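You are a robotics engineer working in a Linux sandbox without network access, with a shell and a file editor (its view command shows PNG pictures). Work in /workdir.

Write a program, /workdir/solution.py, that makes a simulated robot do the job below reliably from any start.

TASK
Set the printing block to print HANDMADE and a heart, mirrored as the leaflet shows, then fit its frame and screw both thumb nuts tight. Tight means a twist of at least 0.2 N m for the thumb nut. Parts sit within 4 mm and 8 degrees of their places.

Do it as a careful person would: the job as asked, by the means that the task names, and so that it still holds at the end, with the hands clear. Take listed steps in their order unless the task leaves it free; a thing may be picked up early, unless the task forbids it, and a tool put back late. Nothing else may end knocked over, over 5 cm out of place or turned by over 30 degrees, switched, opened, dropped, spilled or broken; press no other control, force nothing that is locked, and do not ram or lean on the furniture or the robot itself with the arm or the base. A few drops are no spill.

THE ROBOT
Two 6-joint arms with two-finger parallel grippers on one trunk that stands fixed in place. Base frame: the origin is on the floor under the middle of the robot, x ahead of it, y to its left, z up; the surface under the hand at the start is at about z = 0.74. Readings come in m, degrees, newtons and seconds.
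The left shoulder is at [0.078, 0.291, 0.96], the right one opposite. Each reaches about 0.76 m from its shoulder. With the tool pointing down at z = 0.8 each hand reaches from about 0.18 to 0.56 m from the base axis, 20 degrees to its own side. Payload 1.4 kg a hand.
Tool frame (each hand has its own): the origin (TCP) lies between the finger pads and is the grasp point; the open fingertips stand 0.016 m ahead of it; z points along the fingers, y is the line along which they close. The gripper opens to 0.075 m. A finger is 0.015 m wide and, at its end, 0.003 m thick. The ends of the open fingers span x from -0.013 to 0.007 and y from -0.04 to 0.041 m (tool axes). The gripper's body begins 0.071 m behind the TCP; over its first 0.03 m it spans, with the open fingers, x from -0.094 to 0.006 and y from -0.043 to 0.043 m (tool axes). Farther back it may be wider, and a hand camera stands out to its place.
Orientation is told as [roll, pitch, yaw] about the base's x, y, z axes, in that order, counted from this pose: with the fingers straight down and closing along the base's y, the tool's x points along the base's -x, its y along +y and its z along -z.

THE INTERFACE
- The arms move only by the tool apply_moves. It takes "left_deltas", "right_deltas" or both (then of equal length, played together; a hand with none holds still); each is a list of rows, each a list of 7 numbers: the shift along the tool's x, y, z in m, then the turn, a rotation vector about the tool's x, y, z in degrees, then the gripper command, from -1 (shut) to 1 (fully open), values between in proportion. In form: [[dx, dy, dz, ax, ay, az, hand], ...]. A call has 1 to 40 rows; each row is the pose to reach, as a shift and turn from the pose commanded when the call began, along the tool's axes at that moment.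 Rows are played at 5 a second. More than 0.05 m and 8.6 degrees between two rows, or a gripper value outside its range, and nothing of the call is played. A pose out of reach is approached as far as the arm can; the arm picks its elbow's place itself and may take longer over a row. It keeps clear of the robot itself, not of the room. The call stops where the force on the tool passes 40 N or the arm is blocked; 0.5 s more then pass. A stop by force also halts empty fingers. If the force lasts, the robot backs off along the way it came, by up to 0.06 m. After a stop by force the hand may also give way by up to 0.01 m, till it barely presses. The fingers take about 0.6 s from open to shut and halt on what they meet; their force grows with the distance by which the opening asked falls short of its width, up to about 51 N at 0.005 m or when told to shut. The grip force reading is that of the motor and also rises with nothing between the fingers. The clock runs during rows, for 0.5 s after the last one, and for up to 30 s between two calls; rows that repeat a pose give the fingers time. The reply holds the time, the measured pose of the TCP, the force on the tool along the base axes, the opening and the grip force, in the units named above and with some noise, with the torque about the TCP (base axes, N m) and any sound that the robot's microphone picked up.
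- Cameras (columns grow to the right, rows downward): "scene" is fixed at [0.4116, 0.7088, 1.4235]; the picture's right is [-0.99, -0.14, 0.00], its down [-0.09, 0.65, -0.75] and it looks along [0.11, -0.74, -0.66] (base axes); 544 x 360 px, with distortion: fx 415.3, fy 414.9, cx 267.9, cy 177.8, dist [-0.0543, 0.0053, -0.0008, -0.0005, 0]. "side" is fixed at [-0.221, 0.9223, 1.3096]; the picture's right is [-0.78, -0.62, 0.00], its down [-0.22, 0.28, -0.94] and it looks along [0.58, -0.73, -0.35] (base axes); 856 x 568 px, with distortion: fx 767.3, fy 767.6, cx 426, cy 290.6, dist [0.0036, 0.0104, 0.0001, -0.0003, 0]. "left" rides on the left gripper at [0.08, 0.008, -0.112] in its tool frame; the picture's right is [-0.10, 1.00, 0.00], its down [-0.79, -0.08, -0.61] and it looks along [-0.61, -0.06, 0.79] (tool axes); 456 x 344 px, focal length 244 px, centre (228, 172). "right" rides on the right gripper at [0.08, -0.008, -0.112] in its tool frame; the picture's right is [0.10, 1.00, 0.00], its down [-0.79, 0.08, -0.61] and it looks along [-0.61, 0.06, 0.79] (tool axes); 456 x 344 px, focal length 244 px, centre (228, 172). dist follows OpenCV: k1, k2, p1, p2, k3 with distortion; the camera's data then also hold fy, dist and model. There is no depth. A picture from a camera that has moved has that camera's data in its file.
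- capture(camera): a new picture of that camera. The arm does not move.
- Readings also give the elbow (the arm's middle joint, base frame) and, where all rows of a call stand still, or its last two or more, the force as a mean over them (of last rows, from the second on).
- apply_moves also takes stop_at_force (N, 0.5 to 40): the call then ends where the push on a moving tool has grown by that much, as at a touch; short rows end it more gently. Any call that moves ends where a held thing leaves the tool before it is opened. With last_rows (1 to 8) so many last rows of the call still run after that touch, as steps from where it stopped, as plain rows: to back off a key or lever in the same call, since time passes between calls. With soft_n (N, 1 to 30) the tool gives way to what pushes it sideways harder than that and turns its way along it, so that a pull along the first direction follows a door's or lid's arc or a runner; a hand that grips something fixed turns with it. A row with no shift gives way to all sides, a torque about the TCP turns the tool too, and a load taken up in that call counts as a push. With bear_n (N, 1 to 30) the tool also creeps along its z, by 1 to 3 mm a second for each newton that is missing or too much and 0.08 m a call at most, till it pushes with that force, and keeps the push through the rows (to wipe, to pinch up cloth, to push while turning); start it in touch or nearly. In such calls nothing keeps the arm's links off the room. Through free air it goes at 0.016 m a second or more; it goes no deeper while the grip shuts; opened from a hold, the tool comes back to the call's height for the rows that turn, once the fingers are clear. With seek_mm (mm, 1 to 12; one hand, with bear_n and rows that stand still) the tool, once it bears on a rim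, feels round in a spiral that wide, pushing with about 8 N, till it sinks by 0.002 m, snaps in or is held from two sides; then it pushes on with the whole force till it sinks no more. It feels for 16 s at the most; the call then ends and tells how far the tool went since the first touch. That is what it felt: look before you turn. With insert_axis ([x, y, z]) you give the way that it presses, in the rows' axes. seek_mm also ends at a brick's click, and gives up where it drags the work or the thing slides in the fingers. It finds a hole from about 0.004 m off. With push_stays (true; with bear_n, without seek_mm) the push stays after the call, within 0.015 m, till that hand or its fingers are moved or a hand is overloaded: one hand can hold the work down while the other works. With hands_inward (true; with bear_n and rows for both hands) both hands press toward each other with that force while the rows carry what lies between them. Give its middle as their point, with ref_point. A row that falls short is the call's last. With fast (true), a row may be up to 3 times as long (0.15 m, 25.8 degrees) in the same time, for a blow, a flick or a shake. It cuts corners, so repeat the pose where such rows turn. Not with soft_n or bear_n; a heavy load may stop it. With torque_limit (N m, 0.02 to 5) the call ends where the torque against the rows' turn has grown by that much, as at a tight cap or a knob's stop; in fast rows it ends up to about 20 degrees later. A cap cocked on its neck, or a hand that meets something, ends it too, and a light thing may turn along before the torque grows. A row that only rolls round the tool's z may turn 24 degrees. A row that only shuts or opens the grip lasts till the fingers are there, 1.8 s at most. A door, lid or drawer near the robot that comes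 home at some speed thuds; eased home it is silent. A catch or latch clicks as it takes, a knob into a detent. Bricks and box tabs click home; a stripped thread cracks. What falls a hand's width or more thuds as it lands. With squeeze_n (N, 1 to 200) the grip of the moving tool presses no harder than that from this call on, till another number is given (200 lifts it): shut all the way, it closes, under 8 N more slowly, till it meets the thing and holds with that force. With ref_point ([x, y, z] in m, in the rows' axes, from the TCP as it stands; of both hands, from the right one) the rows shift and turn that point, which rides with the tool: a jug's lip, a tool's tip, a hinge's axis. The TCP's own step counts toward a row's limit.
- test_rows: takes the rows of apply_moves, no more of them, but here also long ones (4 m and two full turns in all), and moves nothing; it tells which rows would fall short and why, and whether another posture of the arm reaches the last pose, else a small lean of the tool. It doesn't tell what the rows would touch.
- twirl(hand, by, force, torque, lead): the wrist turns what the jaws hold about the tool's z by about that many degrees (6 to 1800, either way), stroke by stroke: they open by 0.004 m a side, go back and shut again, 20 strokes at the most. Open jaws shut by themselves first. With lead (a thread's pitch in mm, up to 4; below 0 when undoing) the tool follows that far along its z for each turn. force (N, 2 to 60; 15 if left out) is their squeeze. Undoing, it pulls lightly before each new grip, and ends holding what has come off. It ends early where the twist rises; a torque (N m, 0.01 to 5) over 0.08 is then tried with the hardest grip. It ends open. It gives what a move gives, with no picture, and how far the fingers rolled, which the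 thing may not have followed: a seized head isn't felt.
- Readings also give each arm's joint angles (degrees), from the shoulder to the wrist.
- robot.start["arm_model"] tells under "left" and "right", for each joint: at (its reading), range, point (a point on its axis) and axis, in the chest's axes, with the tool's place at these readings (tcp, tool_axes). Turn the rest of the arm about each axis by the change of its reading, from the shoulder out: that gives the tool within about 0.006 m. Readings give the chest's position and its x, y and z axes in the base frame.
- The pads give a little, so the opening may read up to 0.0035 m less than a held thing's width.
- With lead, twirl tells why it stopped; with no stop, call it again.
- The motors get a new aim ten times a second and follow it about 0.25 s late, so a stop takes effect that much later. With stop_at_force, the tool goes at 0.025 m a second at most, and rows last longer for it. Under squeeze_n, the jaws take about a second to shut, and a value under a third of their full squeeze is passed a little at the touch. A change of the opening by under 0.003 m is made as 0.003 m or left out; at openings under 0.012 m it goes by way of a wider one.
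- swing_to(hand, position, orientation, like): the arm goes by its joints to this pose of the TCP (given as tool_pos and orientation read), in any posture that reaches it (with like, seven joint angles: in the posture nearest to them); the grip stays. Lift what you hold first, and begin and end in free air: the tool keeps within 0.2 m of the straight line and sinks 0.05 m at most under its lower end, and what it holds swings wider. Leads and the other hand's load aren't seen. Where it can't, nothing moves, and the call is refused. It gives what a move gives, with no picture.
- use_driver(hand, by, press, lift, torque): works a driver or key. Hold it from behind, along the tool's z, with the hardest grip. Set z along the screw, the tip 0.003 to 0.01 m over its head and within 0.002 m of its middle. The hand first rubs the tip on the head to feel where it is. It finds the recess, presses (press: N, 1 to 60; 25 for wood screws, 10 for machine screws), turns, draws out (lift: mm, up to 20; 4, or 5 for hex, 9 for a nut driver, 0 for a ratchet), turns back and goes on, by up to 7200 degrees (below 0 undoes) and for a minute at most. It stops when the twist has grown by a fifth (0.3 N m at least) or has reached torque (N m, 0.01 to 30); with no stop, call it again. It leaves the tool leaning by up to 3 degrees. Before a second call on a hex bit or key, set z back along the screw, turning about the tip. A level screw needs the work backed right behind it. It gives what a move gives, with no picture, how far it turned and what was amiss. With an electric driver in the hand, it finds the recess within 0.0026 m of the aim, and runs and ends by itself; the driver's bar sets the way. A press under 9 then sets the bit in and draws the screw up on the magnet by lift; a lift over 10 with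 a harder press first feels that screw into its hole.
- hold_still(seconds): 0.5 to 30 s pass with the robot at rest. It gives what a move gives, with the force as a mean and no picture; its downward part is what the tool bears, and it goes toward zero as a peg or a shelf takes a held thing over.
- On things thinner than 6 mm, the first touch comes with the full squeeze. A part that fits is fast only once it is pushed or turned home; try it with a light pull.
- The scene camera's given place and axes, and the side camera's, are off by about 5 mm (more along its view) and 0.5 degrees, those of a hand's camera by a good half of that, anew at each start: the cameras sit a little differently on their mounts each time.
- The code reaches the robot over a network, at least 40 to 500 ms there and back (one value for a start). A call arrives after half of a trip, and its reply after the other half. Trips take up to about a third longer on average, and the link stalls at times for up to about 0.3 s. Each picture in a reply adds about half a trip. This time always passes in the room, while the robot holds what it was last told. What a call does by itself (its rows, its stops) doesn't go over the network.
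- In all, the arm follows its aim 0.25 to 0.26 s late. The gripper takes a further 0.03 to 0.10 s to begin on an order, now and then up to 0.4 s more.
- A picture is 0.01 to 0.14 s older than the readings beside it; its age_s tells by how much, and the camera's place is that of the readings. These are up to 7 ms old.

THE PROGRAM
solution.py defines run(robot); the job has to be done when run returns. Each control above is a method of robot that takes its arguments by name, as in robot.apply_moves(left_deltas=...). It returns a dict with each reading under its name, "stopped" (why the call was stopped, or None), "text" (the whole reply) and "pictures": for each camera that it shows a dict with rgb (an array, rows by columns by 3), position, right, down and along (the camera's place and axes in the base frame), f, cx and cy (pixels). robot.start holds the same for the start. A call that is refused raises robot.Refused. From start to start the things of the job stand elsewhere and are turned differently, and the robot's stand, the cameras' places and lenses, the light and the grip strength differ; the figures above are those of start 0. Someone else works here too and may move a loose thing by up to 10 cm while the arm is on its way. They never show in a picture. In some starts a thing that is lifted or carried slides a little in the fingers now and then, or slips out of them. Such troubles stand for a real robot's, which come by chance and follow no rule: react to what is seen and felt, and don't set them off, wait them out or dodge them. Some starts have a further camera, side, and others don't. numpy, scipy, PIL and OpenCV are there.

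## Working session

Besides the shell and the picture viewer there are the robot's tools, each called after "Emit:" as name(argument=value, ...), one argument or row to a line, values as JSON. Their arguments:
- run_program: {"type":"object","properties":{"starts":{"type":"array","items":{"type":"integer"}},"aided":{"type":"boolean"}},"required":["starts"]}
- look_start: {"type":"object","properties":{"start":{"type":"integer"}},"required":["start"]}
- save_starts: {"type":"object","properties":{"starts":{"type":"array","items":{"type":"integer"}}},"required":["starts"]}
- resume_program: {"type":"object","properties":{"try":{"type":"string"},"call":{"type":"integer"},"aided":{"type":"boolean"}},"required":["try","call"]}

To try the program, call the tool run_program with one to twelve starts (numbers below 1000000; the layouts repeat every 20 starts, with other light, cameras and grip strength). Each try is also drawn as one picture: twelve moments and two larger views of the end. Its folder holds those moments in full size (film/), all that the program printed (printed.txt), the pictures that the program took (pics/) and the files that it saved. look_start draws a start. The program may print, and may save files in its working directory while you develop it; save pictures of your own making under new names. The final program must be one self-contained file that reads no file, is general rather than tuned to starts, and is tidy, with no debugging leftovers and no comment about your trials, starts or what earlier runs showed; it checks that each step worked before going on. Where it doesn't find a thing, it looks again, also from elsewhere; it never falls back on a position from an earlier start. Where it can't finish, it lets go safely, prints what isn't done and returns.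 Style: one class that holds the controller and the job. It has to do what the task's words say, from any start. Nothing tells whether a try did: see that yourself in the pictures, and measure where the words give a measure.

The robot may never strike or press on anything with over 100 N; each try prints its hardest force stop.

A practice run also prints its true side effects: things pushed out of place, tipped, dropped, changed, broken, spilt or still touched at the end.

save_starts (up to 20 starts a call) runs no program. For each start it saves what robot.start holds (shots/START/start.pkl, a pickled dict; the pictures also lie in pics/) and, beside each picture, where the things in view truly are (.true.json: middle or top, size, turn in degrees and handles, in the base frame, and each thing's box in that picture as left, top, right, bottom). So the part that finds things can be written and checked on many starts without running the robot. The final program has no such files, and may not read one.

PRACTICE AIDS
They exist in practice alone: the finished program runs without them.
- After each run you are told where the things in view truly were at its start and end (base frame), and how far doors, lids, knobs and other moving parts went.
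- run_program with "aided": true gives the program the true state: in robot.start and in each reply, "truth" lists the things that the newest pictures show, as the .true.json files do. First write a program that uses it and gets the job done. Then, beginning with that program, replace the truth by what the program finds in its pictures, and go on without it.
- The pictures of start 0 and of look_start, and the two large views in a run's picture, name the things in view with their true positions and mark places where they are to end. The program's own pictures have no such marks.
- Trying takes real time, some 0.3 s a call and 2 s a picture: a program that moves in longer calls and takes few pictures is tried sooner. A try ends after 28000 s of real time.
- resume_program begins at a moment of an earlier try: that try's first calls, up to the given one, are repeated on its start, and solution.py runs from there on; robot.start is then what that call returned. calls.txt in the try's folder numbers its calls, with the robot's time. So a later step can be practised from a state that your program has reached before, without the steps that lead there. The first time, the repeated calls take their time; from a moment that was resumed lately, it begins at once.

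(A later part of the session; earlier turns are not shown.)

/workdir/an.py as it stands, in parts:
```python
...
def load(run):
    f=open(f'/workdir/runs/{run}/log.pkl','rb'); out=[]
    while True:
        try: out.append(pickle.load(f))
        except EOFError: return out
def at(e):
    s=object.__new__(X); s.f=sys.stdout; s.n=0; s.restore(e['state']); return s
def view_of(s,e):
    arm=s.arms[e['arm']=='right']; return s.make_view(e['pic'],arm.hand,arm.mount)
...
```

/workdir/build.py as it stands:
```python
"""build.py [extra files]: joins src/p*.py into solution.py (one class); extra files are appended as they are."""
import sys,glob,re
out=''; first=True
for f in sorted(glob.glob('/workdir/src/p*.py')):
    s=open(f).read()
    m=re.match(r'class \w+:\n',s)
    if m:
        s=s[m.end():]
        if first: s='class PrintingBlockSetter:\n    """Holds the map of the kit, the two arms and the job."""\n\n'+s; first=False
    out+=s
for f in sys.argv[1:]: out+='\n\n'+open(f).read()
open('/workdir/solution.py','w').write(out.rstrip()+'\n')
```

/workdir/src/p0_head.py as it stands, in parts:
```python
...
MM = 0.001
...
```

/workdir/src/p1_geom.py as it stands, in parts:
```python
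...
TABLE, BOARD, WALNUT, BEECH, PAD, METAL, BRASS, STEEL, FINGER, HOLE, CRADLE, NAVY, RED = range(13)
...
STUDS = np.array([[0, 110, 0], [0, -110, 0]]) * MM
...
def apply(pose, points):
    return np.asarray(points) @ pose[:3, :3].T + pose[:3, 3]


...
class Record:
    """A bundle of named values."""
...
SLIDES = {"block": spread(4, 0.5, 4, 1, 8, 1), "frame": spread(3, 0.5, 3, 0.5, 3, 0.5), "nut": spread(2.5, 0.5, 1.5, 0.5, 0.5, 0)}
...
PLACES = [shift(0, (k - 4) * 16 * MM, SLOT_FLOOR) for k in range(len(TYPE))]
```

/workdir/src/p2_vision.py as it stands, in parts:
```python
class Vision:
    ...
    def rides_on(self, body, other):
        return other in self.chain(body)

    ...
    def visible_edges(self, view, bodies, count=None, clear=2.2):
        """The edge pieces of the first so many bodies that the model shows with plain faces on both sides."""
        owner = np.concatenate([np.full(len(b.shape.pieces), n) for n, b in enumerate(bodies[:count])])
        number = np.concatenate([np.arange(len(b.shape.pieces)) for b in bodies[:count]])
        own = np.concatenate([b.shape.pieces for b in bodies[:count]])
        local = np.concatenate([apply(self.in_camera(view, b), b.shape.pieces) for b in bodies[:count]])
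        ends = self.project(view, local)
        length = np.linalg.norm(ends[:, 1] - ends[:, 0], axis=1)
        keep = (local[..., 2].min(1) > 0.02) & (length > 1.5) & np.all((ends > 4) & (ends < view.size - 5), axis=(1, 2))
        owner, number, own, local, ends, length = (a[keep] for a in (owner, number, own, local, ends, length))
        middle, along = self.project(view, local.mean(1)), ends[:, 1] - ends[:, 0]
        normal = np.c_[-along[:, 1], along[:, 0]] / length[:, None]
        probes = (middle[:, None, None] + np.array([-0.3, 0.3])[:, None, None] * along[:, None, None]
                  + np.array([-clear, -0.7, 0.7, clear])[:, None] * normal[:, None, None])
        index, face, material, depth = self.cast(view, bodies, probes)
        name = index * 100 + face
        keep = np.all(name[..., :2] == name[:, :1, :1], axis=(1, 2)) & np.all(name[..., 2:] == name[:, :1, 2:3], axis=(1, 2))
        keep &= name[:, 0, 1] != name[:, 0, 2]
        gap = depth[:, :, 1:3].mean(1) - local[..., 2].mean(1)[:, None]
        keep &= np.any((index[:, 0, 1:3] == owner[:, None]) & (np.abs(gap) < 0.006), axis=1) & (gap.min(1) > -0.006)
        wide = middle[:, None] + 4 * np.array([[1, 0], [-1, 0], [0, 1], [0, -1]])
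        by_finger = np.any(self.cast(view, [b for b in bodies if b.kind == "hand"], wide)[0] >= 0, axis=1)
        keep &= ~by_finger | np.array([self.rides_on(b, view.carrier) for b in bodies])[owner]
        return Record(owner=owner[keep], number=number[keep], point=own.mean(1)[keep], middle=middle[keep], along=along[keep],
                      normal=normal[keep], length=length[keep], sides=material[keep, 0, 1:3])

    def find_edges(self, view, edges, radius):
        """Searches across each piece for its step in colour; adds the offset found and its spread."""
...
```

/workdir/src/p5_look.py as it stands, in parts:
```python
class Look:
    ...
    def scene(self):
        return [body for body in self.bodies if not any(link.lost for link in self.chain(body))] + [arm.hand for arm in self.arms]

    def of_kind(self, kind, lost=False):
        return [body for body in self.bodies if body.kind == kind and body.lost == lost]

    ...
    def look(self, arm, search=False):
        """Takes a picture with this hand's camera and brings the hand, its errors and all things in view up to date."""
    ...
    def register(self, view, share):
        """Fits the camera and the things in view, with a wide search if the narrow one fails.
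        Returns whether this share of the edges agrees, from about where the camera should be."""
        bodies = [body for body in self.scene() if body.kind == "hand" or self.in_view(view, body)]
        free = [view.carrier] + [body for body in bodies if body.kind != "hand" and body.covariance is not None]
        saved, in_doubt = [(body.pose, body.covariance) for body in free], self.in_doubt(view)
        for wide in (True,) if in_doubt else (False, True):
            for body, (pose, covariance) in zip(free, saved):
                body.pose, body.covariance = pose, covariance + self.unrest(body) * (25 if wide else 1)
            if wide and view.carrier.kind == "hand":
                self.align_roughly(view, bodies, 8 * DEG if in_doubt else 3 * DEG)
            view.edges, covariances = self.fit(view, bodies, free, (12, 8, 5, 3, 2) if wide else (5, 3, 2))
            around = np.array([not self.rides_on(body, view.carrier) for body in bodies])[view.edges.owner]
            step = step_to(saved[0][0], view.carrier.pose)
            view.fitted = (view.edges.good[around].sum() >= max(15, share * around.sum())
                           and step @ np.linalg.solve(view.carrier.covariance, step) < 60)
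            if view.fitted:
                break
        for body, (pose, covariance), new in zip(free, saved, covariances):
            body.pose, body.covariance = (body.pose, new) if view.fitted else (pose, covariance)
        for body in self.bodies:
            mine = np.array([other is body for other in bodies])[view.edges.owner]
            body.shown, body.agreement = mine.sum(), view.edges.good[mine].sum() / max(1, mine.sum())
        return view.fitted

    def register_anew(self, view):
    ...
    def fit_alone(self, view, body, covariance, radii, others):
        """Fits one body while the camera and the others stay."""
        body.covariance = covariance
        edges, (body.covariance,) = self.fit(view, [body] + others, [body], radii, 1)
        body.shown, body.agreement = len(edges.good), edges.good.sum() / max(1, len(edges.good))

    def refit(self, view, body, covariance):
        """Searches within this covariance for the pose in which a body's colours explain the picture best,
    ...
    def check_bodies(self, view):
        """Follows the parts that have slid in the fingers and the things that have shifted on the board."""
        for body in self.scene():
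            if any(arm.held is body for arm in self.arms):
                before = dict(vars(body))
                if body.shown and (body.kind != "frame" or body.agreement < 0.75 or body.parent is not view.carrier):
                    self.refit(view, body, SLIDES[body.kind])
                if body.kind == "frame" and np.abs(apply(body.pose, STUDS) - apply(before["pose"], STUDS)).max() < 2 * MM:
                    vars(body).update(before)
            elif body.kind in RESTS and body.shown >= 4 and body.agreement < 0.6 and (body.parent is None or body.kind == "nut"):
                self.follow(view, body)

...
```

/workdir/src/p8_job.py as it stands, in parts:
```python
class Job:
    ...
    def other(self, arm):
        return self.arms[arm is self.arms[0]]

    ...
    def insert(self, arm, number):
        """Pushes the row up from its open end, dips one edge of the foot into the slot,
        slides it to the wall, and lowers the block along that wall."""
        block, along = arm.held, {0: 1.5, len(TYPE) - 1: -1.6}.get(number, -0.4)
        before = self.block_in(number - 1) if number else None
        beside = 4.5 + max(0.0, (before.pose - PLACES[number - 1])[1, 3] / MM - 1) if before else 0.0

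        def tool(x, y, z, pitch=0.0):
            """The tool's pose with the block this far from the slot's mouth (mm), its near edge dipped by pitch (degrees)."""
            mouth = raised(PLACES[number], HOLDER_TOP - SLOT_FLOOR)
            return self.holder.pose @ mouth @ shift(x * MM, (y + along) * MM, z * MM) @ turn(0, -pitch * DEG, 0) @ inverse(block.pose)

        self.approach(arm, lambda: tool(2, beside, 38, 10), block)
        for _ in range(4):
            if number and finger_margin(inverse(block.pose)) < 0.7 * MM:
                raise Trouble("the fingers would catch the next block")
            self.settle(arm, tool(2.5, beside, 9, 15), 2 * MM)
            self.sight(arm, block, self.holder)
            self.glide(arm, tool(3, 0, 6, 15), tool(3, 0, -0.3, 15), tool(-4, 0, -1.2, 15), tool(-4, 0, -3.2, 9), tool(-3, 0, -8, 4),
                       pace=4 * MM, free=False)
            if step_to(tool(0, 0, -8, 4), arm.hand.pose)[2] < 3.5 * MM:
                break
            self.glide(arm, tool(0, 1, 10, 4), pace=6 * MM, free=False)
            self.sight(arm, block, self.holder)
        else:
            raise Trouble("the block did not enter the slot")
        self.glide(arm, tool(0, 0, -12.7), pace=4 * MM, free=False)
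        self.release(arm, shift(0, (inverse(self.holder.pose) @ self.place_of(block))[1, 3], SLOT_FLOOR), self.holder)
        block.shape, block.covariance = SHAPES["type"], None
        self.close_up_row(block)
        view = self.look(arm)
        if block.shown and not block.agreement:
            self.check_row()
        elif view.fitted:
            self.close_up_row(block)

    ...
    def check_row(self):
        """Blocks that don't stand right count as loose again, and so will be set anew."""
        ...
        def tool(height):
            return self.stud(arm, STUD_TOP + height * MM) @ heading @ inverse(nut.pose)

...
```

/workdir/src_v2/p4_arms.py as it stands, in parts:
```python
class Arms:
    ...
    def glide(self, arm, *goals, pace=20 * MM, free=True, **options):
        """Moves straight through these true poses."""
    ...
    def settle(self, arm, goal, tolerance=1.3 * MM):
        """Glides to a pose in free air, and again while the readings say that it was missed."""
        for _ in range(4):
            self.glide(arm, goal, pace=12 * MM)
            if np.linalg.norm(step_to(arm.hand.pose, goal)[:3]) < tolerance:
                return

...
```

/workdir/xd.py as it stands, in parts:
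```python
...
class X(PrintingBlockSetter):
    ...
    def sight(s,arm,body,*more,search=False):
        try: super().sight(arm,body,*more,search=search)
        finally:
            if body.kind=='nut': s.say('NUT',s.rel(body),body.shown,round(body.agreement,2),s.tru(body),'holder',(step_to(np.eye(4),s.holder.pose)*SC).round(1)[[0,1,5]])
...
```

View /workdir/tmp/o.png

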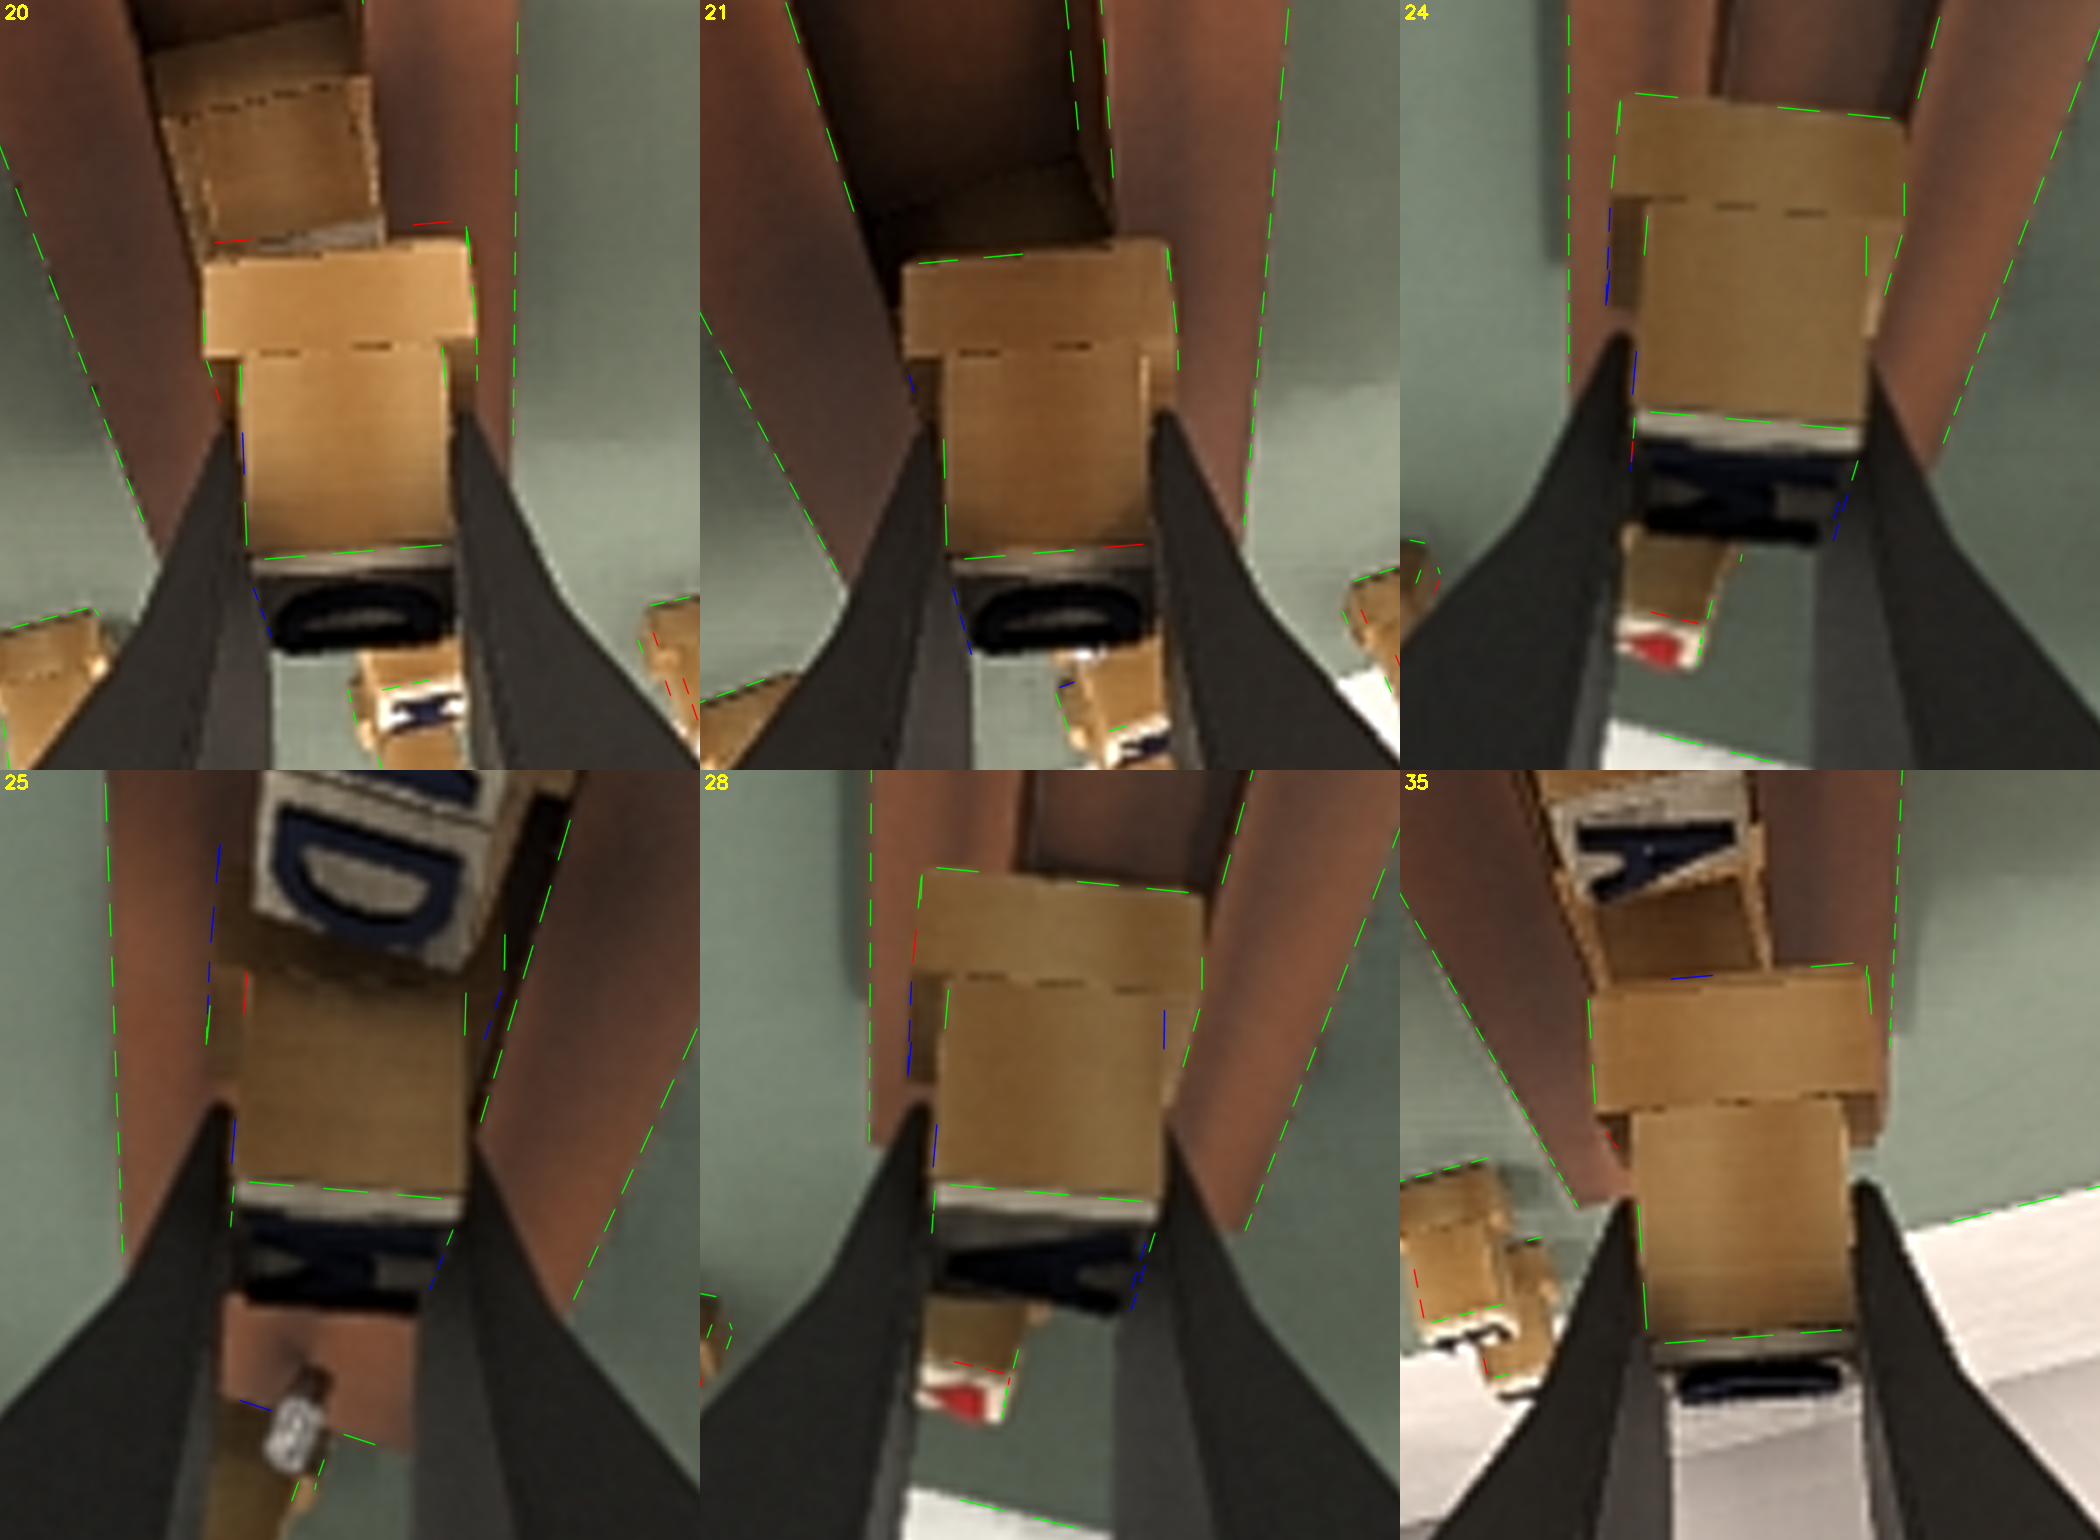

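```bash
cd /workdir && cat > t14.py <<'E'
exec(open('an.py').read())
for run in sys.argv[1:]:
    L=[e for e in load(run) if 'pic' in e]; out={}
    for k,e in enumerate(L):
        s=at(e); arm=s.arms[e['arm']=='right']; v=view_of(s,e); B=s.scene(); E=s.visible_edges(v,B); s.find_edges(v,E,2)
        good=E.found&(np.abs(E.offset)<0.8)
        for n,b in enumerate(B):
            m=E.owner==n
            if m.sum()<4: continue
            ax=np.abs(np.diff(b.shape.pieces[E.number[m]],axis=1)[:,0]).argmax(1); g=good[m]
            c=np.bincount(ax,minlength=3); sh=np.bincount(ax,g,3)/np.maximum(c,1); w=np.minimum(c,6)
            key=('held ' if b is arm.held else '')+b.kind
            out.setdefault(key,[]).append((k+1,g.mean(),sh@w/w.sum(),c,sh))
    for key,o in out.items():
        a=np.array([x[1:3] for x in o]); print(run,key,len(o),'old',np.percentile(a[:,0],[0,10,50]).round(2).tolist(),'new',np.percentile(a[:,1],[0,10,50]).round(2).tolist())
        if key in('holder','held block','frame','held frame'):
            for x in sorted(o,key=lambda x:x[2])[:6]: print('    ',x[0],'%.2f %.2f'%x[1:3],x[3],x[4])
E
python3 t14.py 022_start2 022_start4; grep -c "10, 0.0" runs/022_start2/trace.txt; grep "10, 0.0" runs/022_start2/trace.txt | cut -c1-200
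```

```text
022_start2 board 107 old [0.58, 1.0, 1.0] new [0.68, 1.0, 1.0]
022_start2 holder 101 old [0.71, 0.78, 0.93] new [0.6, 0.75, 0.89]
     72 0.86 0.60 [13 62  6] [0.5 1.  0.3]
     60 0.73 0.65 [12 33  4] [0.6 0.8 0.5]
     58 0.71 0.66 [12 33  4] [0.2 0.8 1. ]
     64 0.73 0.66 [12 33  4] [0.4 0.8 0.8]
     65 0.91 0.68 [ 7 55  4] [0.1 1.  1. ]
     70 0.89 0.69 [11 50  2] [0.5 1.  0.5]
022_start2 frame 99 old [0.45, 0.57, 0.88] new [0.53, 0.62, 0.88]
     94 0.45 0.53 [12 46  0] [0.7 0.4 0. ]
     1 0.48 0.54 [ 1 26  0] [1.  0.5 0. ]
     95 0.51 0.56 [11 42  0] [0.6 0.5 0. ]
     80 0.63 0.56 [ 1 29  0] [0.  0.7 0. ]
     93 0.51 0.57 [12 41  0] [0.7 0.5 0. ]
     74 0.60 0.57 [13 76  0] [0.5 0.6 0. ]
022_start2 block 184 old [0.5, 0.64, 0.83] new [0.49, 0.6, 0.83]
022_start2 nut 138 old [0.43, 0.67, 0.85] new [0.43, 0.67, 0.86]
022_start2 held block 22 old [0.44, 0.59, 0.74] new [0.47, 0.6, 0.75]
     35 0.44 0.47 [5 7 6] [0.4 0.  1. ]
     42 0.52 0.51 [6 7 8] [0.5 0.3 0.8]
     25 0.59 0.59 [6 6 5] [0.8 0.  1. ]
     12 0.67 0.67 [5 6 4] [1.  0.3 0.8]
     28 0.65 0.67 [5 7 5] [1.  0.3 0.8]
     43 0.68 0.69 [7 8 7] [0.7 0.5 0.9]
022_start2 held frame 5 old [0.67, 0.68, 0.82] new [0.58, 0.61, 0.73]
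     57 0.70 0.58 [ 7 50  0] [0.4 0.7 0. ]
     55 0.67 0.64 [ 5 53  0] [0.6 0.7 0. ]
     59 0.84 0.73 [ 1 48  0] [0.  0.9 0. ]
     61 0.82 0.75 [ 2 49  0] [0.5 0.8 0. ]
     63 0.85 0.81 [ 3 24  0] [0.7 0.9 0. ]
022_start2 held nut 5 old [0.82, 0.82, 0.82] new [0.82, 0.82, 0.82]
022_start4 board 73 old [0.75, 1.0, 1.0] new [0.81, 1.0, 1.0]
022_start4 holder 73 old [0.59, 0.68, 0.9] new [0.45, 0.55, 0.89]
     30 0.74 0.45 [ 7 31  0] [0.  0.9 0. ]
     60 0.88 0.50 [ 3 99  2] [0.  0.9 0. ]
     39 0.59 0.51 [ 5 58  0] [0.4 0.6 0. ]
     54 0.63 0.52 [ 8 43  0] [0.4 0.7 0. ]
     73 0.63 0.53 [ 8 44  0] [0.4 0.7 0. ]
     55 0.64 0.53 [ 8 42  0] [0.4 0.7 0. ]
022_start4 frame 72 old [0.68, 0.82, 0.92] new [0.6, 0.87, 0.95]
     36 0.79 0.60 [ 4 48  0] [0.2 0.8 0. ]
     34 0.68 0.65 [ 5 26  0] [0.6 0.7 0. ]
     32 0.80 0.69 [ 4 72  0] [0.5 0.8 0. ]
     69 0.75 0.83 [ 4 28  0] [1.  0.7 0. ]
     61 0.96 0.83 [ 1 72  0] [0. 1. 0.]
     4 0.80 0.84 [ 2 28  0] [1.  0.8 0. ]
022_start4 block 214 old [0.16, 0.34, 0.83] new [0.17, 0.35, 0.82]
022_start4 nut 79 old [0.0, 0.53, 0.82] new [0.0, 0.54, 0.83]
022_start4 held block 17 old [0.44, 0.49, 0.62] new [0.47, 0.51, 0.64]
     29 0.44 0.47 [ 4 13  8] [0.8 0.4 0.4]
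     37 0.50 0.50 [3 0 3] [1. 0. 0.]
     25 0.48 0.52 [ 3 11  7] [1.  0.4 0.4]
     12 0.58 0.59 [5 7 7] [0.8 0.1 0.9]
     9 0.52 0.59 [ 6 11  8] [1.  0.3 0.5]
     38 0.60 0.60 [3 0 2] [1. 0. 0.]
0
```

```bash
cd /workdir && cp -r src src_v3 && python3 - <<'E'
import re
def sub(f,a,b,c=1):
    s=open(f).read(); assert s.count(a)>=1,(f,a); open(f,'w').write(s.replace(a,b) if c==0 else s.replace(a,b,c))
sub('src/p2_vision.py','''        keep &= ~by_finger | np.array([self.rides_on(b, view.carrier) for b in bodies])[owner]
        return Record(owner=owner[keep], number=number[keep], point=own.mean(1)[keep], middle=middle[keep], along=along[keep],
                      normal=normal[keep], length=length[keep], sides=material[keep, 0, 1:3])''',
'''        in_hand = np.array([self.rides_on(b, view.carrier) for b in bodies])[owner]
        keep &= ~by_finger | in_hand & np.all(material[:, 0] != FINGER, axis=1)
        return Record(owner=owner[keep], axis=np.abs(own[:, 1] - own[:, 0]).argmax(1)[keep], point=own.mean(1)[keep], middle=middle[keep],
                      along=along[keep], normal=normal[keep], length=length[keep], sides=material[keep, 0, 1:3])''')
sub('src/p2_vision.py','''        number = np.concatenate([np.arange(len(b.shape.pieces)) for b in bodies[:count]])
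''','')
sub('src/p2_vision.py','''        owner, number, own, local, ends, length = (a[keep] for a in (owner, number, own, local, ends, length))''','''        owner, own, local, ends, length = (a[keep] for a in (owner, own, local, ends, length))''')
sub('src/p5_look.py','''            mine = np.array([other is body for other in bodies])[view.edges.owner]
            body.shown, body.agreement = mine.sum(), view.edges.good[mine].sum() / max(1, mine.sum())
        return view.fitted
''','''            self.grade(body, view.edges, np.array([other is body for other in bodies])[view.edges.owner])
        return view.fitted

    @staticmethod
    def grade(body, edges, mine):
        """Notes how many edge pieces of a body show and what share of them agrees; no one direction outweighs the others."""
        counts = np.bincount(edges.axis[mine], minlength=3)
        weights = (np.minimum(counts, 6) / np.maximum(counts, 1))[edges.axis[mine]]
        body.shown, body.agreement = len(weights), weights @ edges.good[mine] / max(1, weights.sum())
''')
sub('src/p5_look.py','''        body.shown, body.agreement = len(edges.good), edges.good.sum() / max(1, len(edges.good))
''','''        self.grade(body, edges, edges.owner == 0)
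''')
sub('src/p5_look.py','''                before = dict(vars(body))
                if body.shown and (body.kind != "frame" or body.agreement < 0.75 or body.parent is not view.carrier):
                    self.refit(view, body, SLIDES[body.kind])
                if body.kind == "frame" and np.abs(apply(body.pose, STUDS) - apply(before["pose"], STUDS)).max() < 2 * MM:
                    vars(body).update(before)
''','''                before = dict(vars(body))
                if body.shown and (body.kind == "nut" or body.agreement < 0.7 or body.parent is not view.carrier):
                    self.refit(view, body, SLIDES[body.kind])
                if (body.kind == "block" and body.agreement < before["agreement"] + 0.2
                        or body.kind == "frame" and np.abs(apply(body.pose, STUDS) - apply(before["pose"], STUDS)).max() < 2 * MM):
                    vars(body).update(before)
''')
sub('src/p8_job.py','''        beside = 4.5 + max(0.0, (before.pose - PLACES[number - 1])[1, 3] / MM - 1) if before else 0.0
''','''        beside = 9 + max(0.0, (before.pose - PLACES[number - 1])[1, 3] / MM) if before else 0.0
''')
sub('src/p8_job.py','''            self.settle(arm, tool(2.5, beside, 9, 15), 2 * MM)
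            self.sight(arm, block, self.holder)
            self.glide(arm, tool(3, 0, 6, 15),''','''            self.settle(arm, tool(2.5, beside, 10, 15), 2.5 * MM)
            self.sight(arm, block, self.holder)
            self.glide(arm, tool(3, 0, 6, 15),''')
sub('src/p8_job.py','''        view = self.look(arm)
        if block.shown and not block.agreement:
            self.check_row()''','''        view = self.look(arm)
        if any(other.shown and not other.agreement for other in self.of_kind("block") if other.parent is self.holder):
            self.check_row()''')
E
grep -n "\.number" src/*.py an.py; sed -i 's/ax=np.abs(np.diff(b.shape.pieces\[E.number\[m\]\],axis=1)\[:,0\]).argmax(1)/ax=E.axis[m]/' t14.py; python3 build.py xd.py; python3 t14.py 022_start2 022_start4 | grep -A6 held
```

```text
022_start2 held block 22 old [0.43, 0.63, 0.86] new [0.43, 0.63, 0.86]
     35 0.43 0.43 [5 5 4] [0.4 0.  1. ]
     42 0.56 0.56 [6 5 5] [0.5 0.2 1. ]
     25 0.62 0.62 [6 4 3] [0.8 0.  1. ]
     8 0.75 0.75 [6 4 6] [1.  0.8 0.5]
     28 0.79 0.79 [5 5 4] [1.  0.4 1. ]
     12 0.82 0.82 [5 3 3] [1.  0.7 0.7]
022_start2 held frame 5 old [0.64, 0.66, 0.82] new [0.57, 0.59, 0.72]
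     57 0.68 0.57 [ 7 46  0] [0.4 0.7 0. ]
     55 0.64 0.62 [ 5 48  0] [0.6 0.6 0. ]
     59 0.82 0.72 [ 1 44  0] [0.  0.8 0. ]
     61 0.83 0.76 [ 2 45  0] [0.5 0.8 0. ]
     63 0.83 0.79 [ 3 20  0] [0.7 0.8 0. ]
022_start2 held nut 5 old [0.89, 0.93, 1.0] new [0.89, 0.93, 1.0]
022_start4 board 73 old [0.75, 1.0, 1.0] new [0.81, 1.0, 1.0]
022_start4 holder 73 old [0.59, 0.68, 0.9] new [0.45, 0.55, 0.89]
     30 0.74 0.45 [ 7 31  0] [0.  0.9 0. ]
     60 0.88 0.50 [ 3 99  2] [0.  0.9 0. ]
     39 0.59 0.51 [ 5 58  0] [0.4 0.6 0. ]
     54 0.63 0.52 [ 8 43  0] [0.4 0.7 0. ]
--
022_start4 held block 17 old [0.47, 0.54, 0.73] new [0.47, 0.54, 0.73]
     25 0.47 0.47 [3 6 6] [1.  0.2 0.5]
     29 0.47 0.47 [4 6 7] [0.8 0.3 0.4]
     32 0.58 0.58 [7 3 2] [0.6 0.7 0.5]
     37 0.60 0.60 [3 0 2] [1. 0. 0.]
     36 0.62 0.62 [6 0 2] [0.5 0.  1. ]
     8 0.67 0.67 [6 6 6] [1.  0.3 0.7]
```

```bash
cd /workdir && cat > xs.py <<'E'
_steps=X.open_steps
X.open_steps=lambda s:[x for x in _steps(s) if 'screw' not in x[0] and 'finished' not in x[0]]
E
python3 build.py xd.py xs.py
```

```text
(no output)
```

Emit:
run_program(
  starts=[4,5,6,7,8,9],
  aided=true,
)

```text
start 4: the program ran to its end; ended at 709 s after 310 calls; force stops 0; side effects: none; picture: runs/023_start4/film.png
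truly, at the start (base frame, m): type holder middle [0.478, 0.047, 0.768], turned -90.0 degrees; letter h block middle [0.56, -0.138, 0.766], turned -84.0 degrees; letter a block middle [0.487, 0.292, 0.766], turned -88.0 degrees; letter n block middle [0.557, 0.232, 0.766], turned -93.0 degrees; letter d block middle [0.417, 0.231, 0.766], turned -86.0 degrees; letter m block middle [0.49, -0.138, 0.766], turned -94.0 degrees; letter a block middle [0.49, -0.198, 0.766], turned -87.0 degrees; letter d block middle [0.56, -0.198, 0.766], turned 87.0 degrees; letter e block middle [0.42, -0.139, 0.766], turned 93.0 degrees; heart block middle [0.487, 0.232, 0.766], turned 90.0 degrees; locking frame middle [0.613, 0.048, 0.763], turned -90.0 degrees; thumb nut middle [0.405, 0.09, 0.754], turned -90.0 degrees; thumb nut middle [0.406, 0.002, 0.754], turned -90.0 degrees; letter t block middle [0.417, 0.291, 0.766], turned -96.0 degrees; letter k block middle [0.42, -0.199, 0.766], turned -90.0 degrees; letter l block middle [0.557, 0.292, 0.766], turned -85.0 degrees
truly, at the end (base frame, m): type holder middle [0.478, 0.047, 0.768], turned -90.0 degrees; letter h block middle [0.478, -0.017, 0.778], turned -89.0 degrees; letter a block middle [0.478, -0.001, 0.778], turned -89.0 degrees; letter n block middle [0.478, 0.015, 0.778], turned -89.0 degrees; letter d block middle [0.478, 0.031, 0.778], turned -89.0 degrees; letter m block middle [0.477, 0.048, 0.778], turned -89.0 degrees; letter a block middle [0.477, 0.064, 0.778], turned -90.0 degrees; letter d block middle [0.477, 0.08, 0.778], turned -90.0 degrees; letter e block middle [0.477, 0.095, 0.778], turned -90.0 degrees; heart block middle [0.477, 0.111, 0.778], turned -90.0 degrees; locking frame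 middle [0.477, 0.047, 0.775], turned -90.0 degrees; thumb nut middle [0.477, 0.157, 0.79], turned -101.0 degrees; thumb nut middle [0.478, -0.063, 0.79], turned -88.0 degrees; letter t block middle [0.417, 0.291, 0.766], turned -96.0 degrees; letter k block middle [0.42, -0.199, 0.766], turned -90.0 degrees; letter l block middle [0.557, 0.292, 0.766], turned -85.0 degrees
An attempt to set the M in place 5 failed: the block is not seen where it should be.
An attempt to fit the frame failed: the frame does not lie flat on the holder.
The printing block is set. Twist on the nuts: 0.00 and 0.00 N m.
calls 310 pics 88 cpu 58

start 5: the program ran to its end; ended at 654 s after 308 calls; force stops 0; side effects: none; picture: runs/023_start5/film.png
truly, at the start (base frame, m): type holder middle [0.473, 0.053, 0.768], turned -87.0 degrees; letter h block middle [0.562, -0.128, 0.766], turned -81.0 degrees; letter a block middle [0.471, 0.299, 0.766], turned -85.0 degrees; letter n block middle [0.544, 0.242, 0.766], turned -90.0 degrees; letter d block middle [0.404, 0.235, 0.766], turned -83.0 degrees; letter m block middle [0.492, -0.131, 0.766], turned -91.0 degrees; letter a block middle [0.495, -0.191, 0.766], turned -84.0 degrees; letter d block middle [0.565, -0.187, 0.766], turned 90.0 degrees; letter e block middle [0.423, -0.134, 0.766], turned 96.0 degrees; heart block middle [0.474, 0.239, 0.766], turned 93.0 degrees; locking frame middle [0.608, 0.06, 0.763], turned -87.0 degrees; thumb nut middle [0.398, 0.094, 0.754], turned -87.0 degrees; thumb nut middle [0.403, 0.006, 0.754], turned -87.0 degrees; letter t block middle [0.402, 0.295, 0.766], turned -93.0 degrees; letter l block middle [0.541, 0.302, 0.766], turned -82.0 degrees; printing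 project board middle [0.518, 0.056, 0.751], turned -87.0 degrees
truly, at the end (base frame, m): type holder middle [0.472, 0.052, 0.768], turned -87.0 degrees; letter h block middle [0.475, -0.012, 0.778], turned -88.0 degrees; letter a block middle [0.474, 0.004, 0.778], turned -88.0 degrees; letter n block middle [0.473, 0.02, 0.778], turned -87.0 degrees; letter d block middle [0.473, 0.036, 0.778], turned -87.0 degrees; letter m block middle [0.472, 0.051, 0.778], turned -87.0 degrees; letter a block middle [0.471, 0.067, 0.778], turned -87.0 degrees; letter d block middle [0.471, 0.083, 0.778], turned -88.0 degrees; letter e block middle [0.47, 0.099, 0.778], turned -87.0 degrees; heart block middle [0.469, 0.115, 0.778], turned -87.0 degrees; locking frame middle [0.472, 0.052, 0.775], turned -88.0 degrees; thumb nut middle [0.467, 0.162, 0.79], turned -75.0 degrees; thumb nut middle [0.477, -0.058, 0.79], turned -84.0 degrees; letter t block middle [0.401, 0.295, 0.766], turned -93.0 degrees; letter k block middle [0.425, -0.194, 0.766], turned -87.0 degrees; letter l block middle [0.541, 0.302, 0.766], turned -82.0 degrees
An attempt to set the D in place 7 failed: the block did not enter the slot.
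The printing block is set. Twist on the nuts: 0.00 and 0.00 N m.
calls 308 pics 86 cpu 51

start 6: the program ran to its end; ended at 601 s after 287 calls; force stops 0; side effects: none; picture: runs/023_start6/film.png
truly, at the start (base frame, m): type holder middle [0.478, 0.054, 0.768], turned -91.0 degrees; letter h block middle [0.556, -0.132, 0.766], turned -85.0 degrees; letter a block middle [0.491, 0.299, 0.766], turned -89.0 degrees; letter n block middle [0.56, 0.238, 0.766], turned -94.0 degrees; letter d block middle [0.42, 0.24, 0.766], turned -87.0 degrees; letter m block middle [0.486, -0.131, 0.766], turned -95.0 degrees; letter a block middle [0.485, -0.191, 0.766], turned -88.0 degrees; letter d block middle [0.555, -0.192, 0.766], turned 86.0 degrees; letter e block middle [0.416, -0.13, 0.766], turned 92.0 degrees; heart block middle [0.49, 0.239, 0.766], turned 89.0 degrees; locking frame middle [0.613, 0.052, 0.763], turned -91.0 degrees; thumb nut middle [0.406, 0.099, 0.754], turned -91.0 degrees; thumb nut middle [0.405, 0.011, 0.754], turned -91.0 degrees; letter t block middle [0.421, 0.3, 0.766], turned -97.0 degrees; printing project board middle [0.523, 0.053, 0.751], turned -91.0 degrees; letter l block middle [0.561, 0.298, 0.766], turned -86.0 degrees
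truly, at the end (base frame, m): type holder middle [0.427, 0.057, 0.768], turned -81.0 degrees; letter h block middle [0.437, -0.006, 0.778], turned -81.0 degrees; letter a block middle [0.434, 0.01, 0.778], turned -81.0 degrees; letter n block middle [0.432, 0.026, 0.778], turned -81.0 degrees; letter d block middle [0.429, 0.042, 0.778], turned -81.0 degrees; letter m block middle [0.427, 0.057, 0.778], turned -81.0 degrees; letter a block middle [0.425, 0.073, 0.778], turned -81.0 degrees; letter d block middle [0.422, 0.089, 0.778], turned -81.0 degrees; letter e block middle [0.42, 0.105, 0.778], turned -81.0 degrees; heart block middle [0.417, 0.121, 0.778], turned -81.0 degrees; locking frame middle [0.427, 0.057, 0.775], turned -81.0 degrees; thumb nut middle [0.378, 0.096, 0.754], turned -91.0 degrees; thumb nut middle [0.391, 0.01, 0.754], turned -94.0 degrees; letter t block middle [0.421, 0.3, 0.766], turned -97.0 degrees; letter k block middle [0.415, -0.19, 0.766], turned -91.0 degrees; letter l block middle [0.561, 0.298, 0.766], turned -86.0 degrees
An attempt to set the left nut on its stud failed: the nut can't be gripped where it lies.
An attempt to set the left nut on its stud failed: the nut can't be gripped where it lies.
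An attempt to set the left nut on its stud failed: the nut can't be gripped where it lies.
An attempt to set the left nut on its stud failed: the nut can't be gripped where it lies.
An attempt to set the left nut on its stud failed: the nut can't be gripped where it lies.
An attempt to set the left nut on its stud failed: the nut can't be gripped where it lies.
An attempt to set the left nut on its stud failed: the nut can't be gripped where it lies.
An attempt to set the left nut on its stud failed: the nut can't be gripped where it lies.
An attempt to set the left nut on its stud failed: the nut can't be gripped where it lies.
An attempt to set the left nut on its stud failed: the nut can't be gripped where it lies.
An attempt to set the left nut on its stud failed: the nut can't be gripped where it lies.
An attempt to set the left nut on its stud failed: the nut can't be gripped where it lies.
Not done: set the left nut on its stud; set the right nut on its stud.
calls 287 pics 91 cpu 73

start 7: the program ran to its end; ended at 639 s after 305 calls; force stops 0; side effects: none; picture: runs/023_start7/film.png
truly, at the start (base frame, m): type holder middle [0.477, 0.082, 0.768], turned -91.0 degrees; letter h block middle [0.555, -0.104, 0.766], turned -85.0 degrees; letter a block middle [0.49, 0.326, 0.766], turned -89.0 degrees; letter n block middle [0.559, 0.266, 0.766], turned -94.0 degrees; letter d block middle [0.419, 0.267, 0.766], turned -87.0 degrees; letter m block middle [0.485, -0.104, 0.766], turned -95.0 degrees; letter a block middle [0.485, -0.164, 0.766], turned -88.0 degrees; letter d block middle [0.555, -0.164, 0.766], turned 86.0 degrees; letter e block middle [0.415, -0.103, 0.766], turned 92.0 degrees; heart block middle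 [0.489, 0.266, 0.766], turned 89.0 degrees; locking frame middle [0.612, 0.08, 0.763], turned -91.0 degrees; thumb nut middle [0.405, 0.126, 0.754], turned -91.0 degrees; thumb nut middle [0.404, 0.038, 0.754], turned -91.0 degrees; letter t block middle [0.42, 0.327, 0.766], turned -97.0 degrees; printing project board middle [0.522, 0.081, 0.751], turned -91.0 degrees; letter l block middle [0.56, 0.326, 0.766], turned -86.0 degrees
truly, at the end (base frame, m): type holder middle [0.477, 0.081, 0.768], turned -91.0 degrees; letter h block middle [0.476, 0.016, 0.778], turned -91.0 degrees; letter a block middle [0.477, 0.032, 0.778], turned -90.0 degrees; letter n block middle [0.477, 0.048, 0.778], turned -90.0 degrees; letter d block middle [0.477, 0.064, 0.778], turned -90.0 degrees; letter m block middle [0.477, 0.08, 0.778], turned -90.0 degrees; letter a block middle [0.477, 0.096, 0.778], turned -90.0 degrees; letter d block middle [0.477, 0.111, 0.778], turned -90.0 degrees; letter e block middle [0.478, 0.127, 0.778], turned -90.0 degrees; heart block middle [0.478, 0.143, 0.778], turned -90.0 degrees; locking frame middle [0.477, 0.08, 0.775], turned -91.0 degrees; thumb nut middle [0.478, 0.191, 0.79], turned -51.0 degrees; thumb nut middle [0.476, -0.029, 0.79], turned -91.0 degrees; letter t block middle [0.42, 0.327, 0.766], turned -97.0 degrees; letter k block middle [0.415, -0.163, 0.766], turned -91.0 degrees; letter l block middle [0.56, 0.326, 0.766], turned -86.0 degrees
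An attempt to set the E in place 8 failed: the block did not enter the slot.
The printing block is set. Twist on the nuts: 0.00 and 0.00 N m.
calls 305 pics 86 cpu 52

start 8: the program ran to its end; ended at 25 s after 10 calls; force stops 0; side effects: none; picture: runs/023_start8/film.png
truly, at the start (base frame, m): type holder middle [0.488, 0.079, 0.768], turned -88.0 degrees; letter h block middle [0.575, -0.103, 0.766], turned -82.0 degrees; letter a block middle [0.488, 0.324, 0.766], turned -86.0 degrees; letter n block middle [0.56, 0.267, 0.766], turned -91.0 degrees; letter d block middle [0.42, 0.261, 0.766], turned -84.0 degrees; letter m block middle [0.505, -0.106, 0.766], turned -92.0 degrees; letter a block middle [0.508, -0.166, 0.766], turned -85.0 degrees; letter d block middle [0.578, -0.163, 0.766], turned 89.0 degrees; letter e block middle [0.436, -0.109, 0.766], turned 95.0 degrees; heart block middle [0.49, 0.264, 0.766], turned 92.0 degrees; locking frame middle [0.623, 0.084, 0.763], turned -88.0 degrees; thumb nut middle [0.413, 0.119, 0.754], turned -88.0 degrees; thumb nut middle [0.417, 0.032, 0.754], turned -88.0 degrees; letter t block middle [0.418, 0.321, 0.766], turned -94.0 degrees; letter k block middle [0.438, -0.169, 0.766], turned -88.0 degrees; letter l block middle [0.558, 0.327, 0.766], turned -83.0 degrees
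truly, at the end (base frame, m): type holder middle [0.488, 0.079, 0.768], turned -88.0 degrees; letter h block middle [0.575, -0.103, 0.766], turned -82.0 degrees; letter a block middle [0.488, 0.324, 0.766], turned -86.0 degrees; letter n block middle [0.56, 0.267, 0.766], turned -91.0 degrees; letter d block middle [0.42, 0.261, 0.766], turned -84.0 degrees; letter m block middle [0.505, -0.106, 0.766], turned -92.0 degrees; letter a block middle [0.508, -0.166, 0.766], turned -85.0 degrees; letter d block middle [0.578, -0.163, 0.766], turned 89.0 degrees; letter e block middle [0.436, -0.109, 0.766], turned 95.0 degrees; heart block middle [0.49, 0.264, 0.766], turned 92.0 degrees; locking frame middle [0.623, 0.084, 0.763], turned -88.0 degrees; thumb nut middle [0.413, 0.119, 0.754], turned -88.0 degrees; thumb nut middle [0.417, 0.032, 0.754], turned -88.0 degrees; letter k block middle [0.438, -0.169, 0.766], turned -88.0 degrees; printing project board middle [0.533, 0.08, 0.751], turned -88.0 degrees; letter t block middle [0.418, 0.321, 0.766], turned -94.0 degrees
An attempt to find the kit failed: a pose is out of reach.
Not done: the whole job.
calls 10 pics 4 cpu 7

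start 9: the program ran to its end; ended at 222 s after 73 calls; force stops 1, the hardest at 40 N; side effects: none; picture: runs/023_start9/film.png
truly, at the start (base frame, m): type holder middle [0.467, 0.084, 0.768], turned -90.0 degrees; letter h block middle [0.548, -0.101, 0.766], turned -84.0 degrees; letter a block middle [0.477, 0.329, 0.766], turned -88.0 degrees; letter n block middle [0.547, 0.269, 0.766], turned -93.0 degrees; letter d block middle [0.407, 0.269, 0.766], turned -86.0 degrees; letter m block middle [0.478, -0.101, 0.766], turned -94.0 degrees; letter a block middle [0.478, -0.161, 0.766], turned -87.0 degrees; letter d block middle [0.548, -0.161, 0.766], turned 87.0 degrees; letter e block middle [0.408, -0.101, 0.766], turned 93.0 degrees; heart block middle [0.477, 0.269, 0.766], turned 90.0 degrees; locking frame middle [0.602, 0.084, 0.763], turned -90.0 degrees; thumb nut middle [0.394, 0.128, 0.754], turned -90.0 degrees; thumb nut middle [0.394, 0.04, 0.754], turned -90.0 degrees; letter t block middle [0.407, 0.329, 0.766], turned -96.0 degrees; letter l block middle [0.547, 0.329, 0.766], turned -85.0 degrees; printing project board middle [0.512, 0.084, 0.751], turned -90.0 degrees
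truly, at the end (base frame, m): type holder middle [0.456, 0.116, 0.768], turned -96.0 degrees; letter h block middle [0.39, -0.036, 0.759], turned 103.0 degrees; letter a block middle [0.477, 0.329, 0.766], turned -88.0 degrees; letter n block middle [0.547, 0.269, 0.766], turned -93.0 degrees; letter d block middle [0.407, 0.269, 0.766], turned -86.0 degrees; letter m block middle [0.478, -0.101, 0.766], turned -94.0 degrees; letter a block middle [0.478, -0.161, 0.766], turned -87.0 degrees; letter d block middle [0.548, -0.161, 0.766], turned 87.0 degrees; letter e block middle [0.408, -0.101, 0.766], turned 93.0 degrees; heart block middle [0.477, 0.269, 0.766], turned 90.0 degrees; locking frame middle [0.602, 0.084, 0.763], turned -90.0 degrees; thumb nut middle [0.394, 0.128, 0.754], turned -90.0 degrees; thumb nut middle [0.394, 0.04, 0.754], turned -90.0 degrees; letter t block middle [0.407, 0.329, 0.766], turned -96.0 degrees; letter k block middle [0.408, -0.161, 0.766], turned -90.0 degrees; letter l block middle [0.547, 0.329, 0.766], turned -85.0 degrees
An attempt to set the H in place 1 failed: the holder is not seen where it should be.
An attempt to find the holder failed: the right arm stopped: stopped in row 1 (right hand): the force on the tool passed its limit at 40 N (the readings are from after the stop); the commanded pose is now the measured one.
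An attempt to set the H in place 1 failed: the block is not seen where it should be.
An attempt to set the H in place 1 failed: the block can't be gripped where it lies.
An attempt to set the H in place 1 failed: the block can't be gripped where it lies.
An attempt to set the H in place 1 failed: the block can't be gripped where it lies.
An attempt to set the H in place 1 failed: the block can't be gripped where it lies.
An attempt to set the H in place 1 failed: the block can't be gripped where it lies.
An attempt to set the H in place 1 failed: the block can't be gripped where it lies.
An attempt to set the H in place 1 failed: the block can't be gripped where it lies.
An attempt to set the H in place 1 failed: the block can't be gripped where it lies.
An attempt to set the H in place 1 failed: the block can't be gripped where it lies.
An attempt to set the H in place 1 failed: the block can't be gripped where it lies.
Not done: set the H in place 1; set the A in place 2; set the N in place 3; set the D in place 4; set the M in place 5; set the A in place 6; set the D in place 7; set the E in place 8; set the heart in place 9; check the row; fit the frame; set the left nut on its stud; set the right nut on its stud.
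calls 73 pics 30 cpu 50
```

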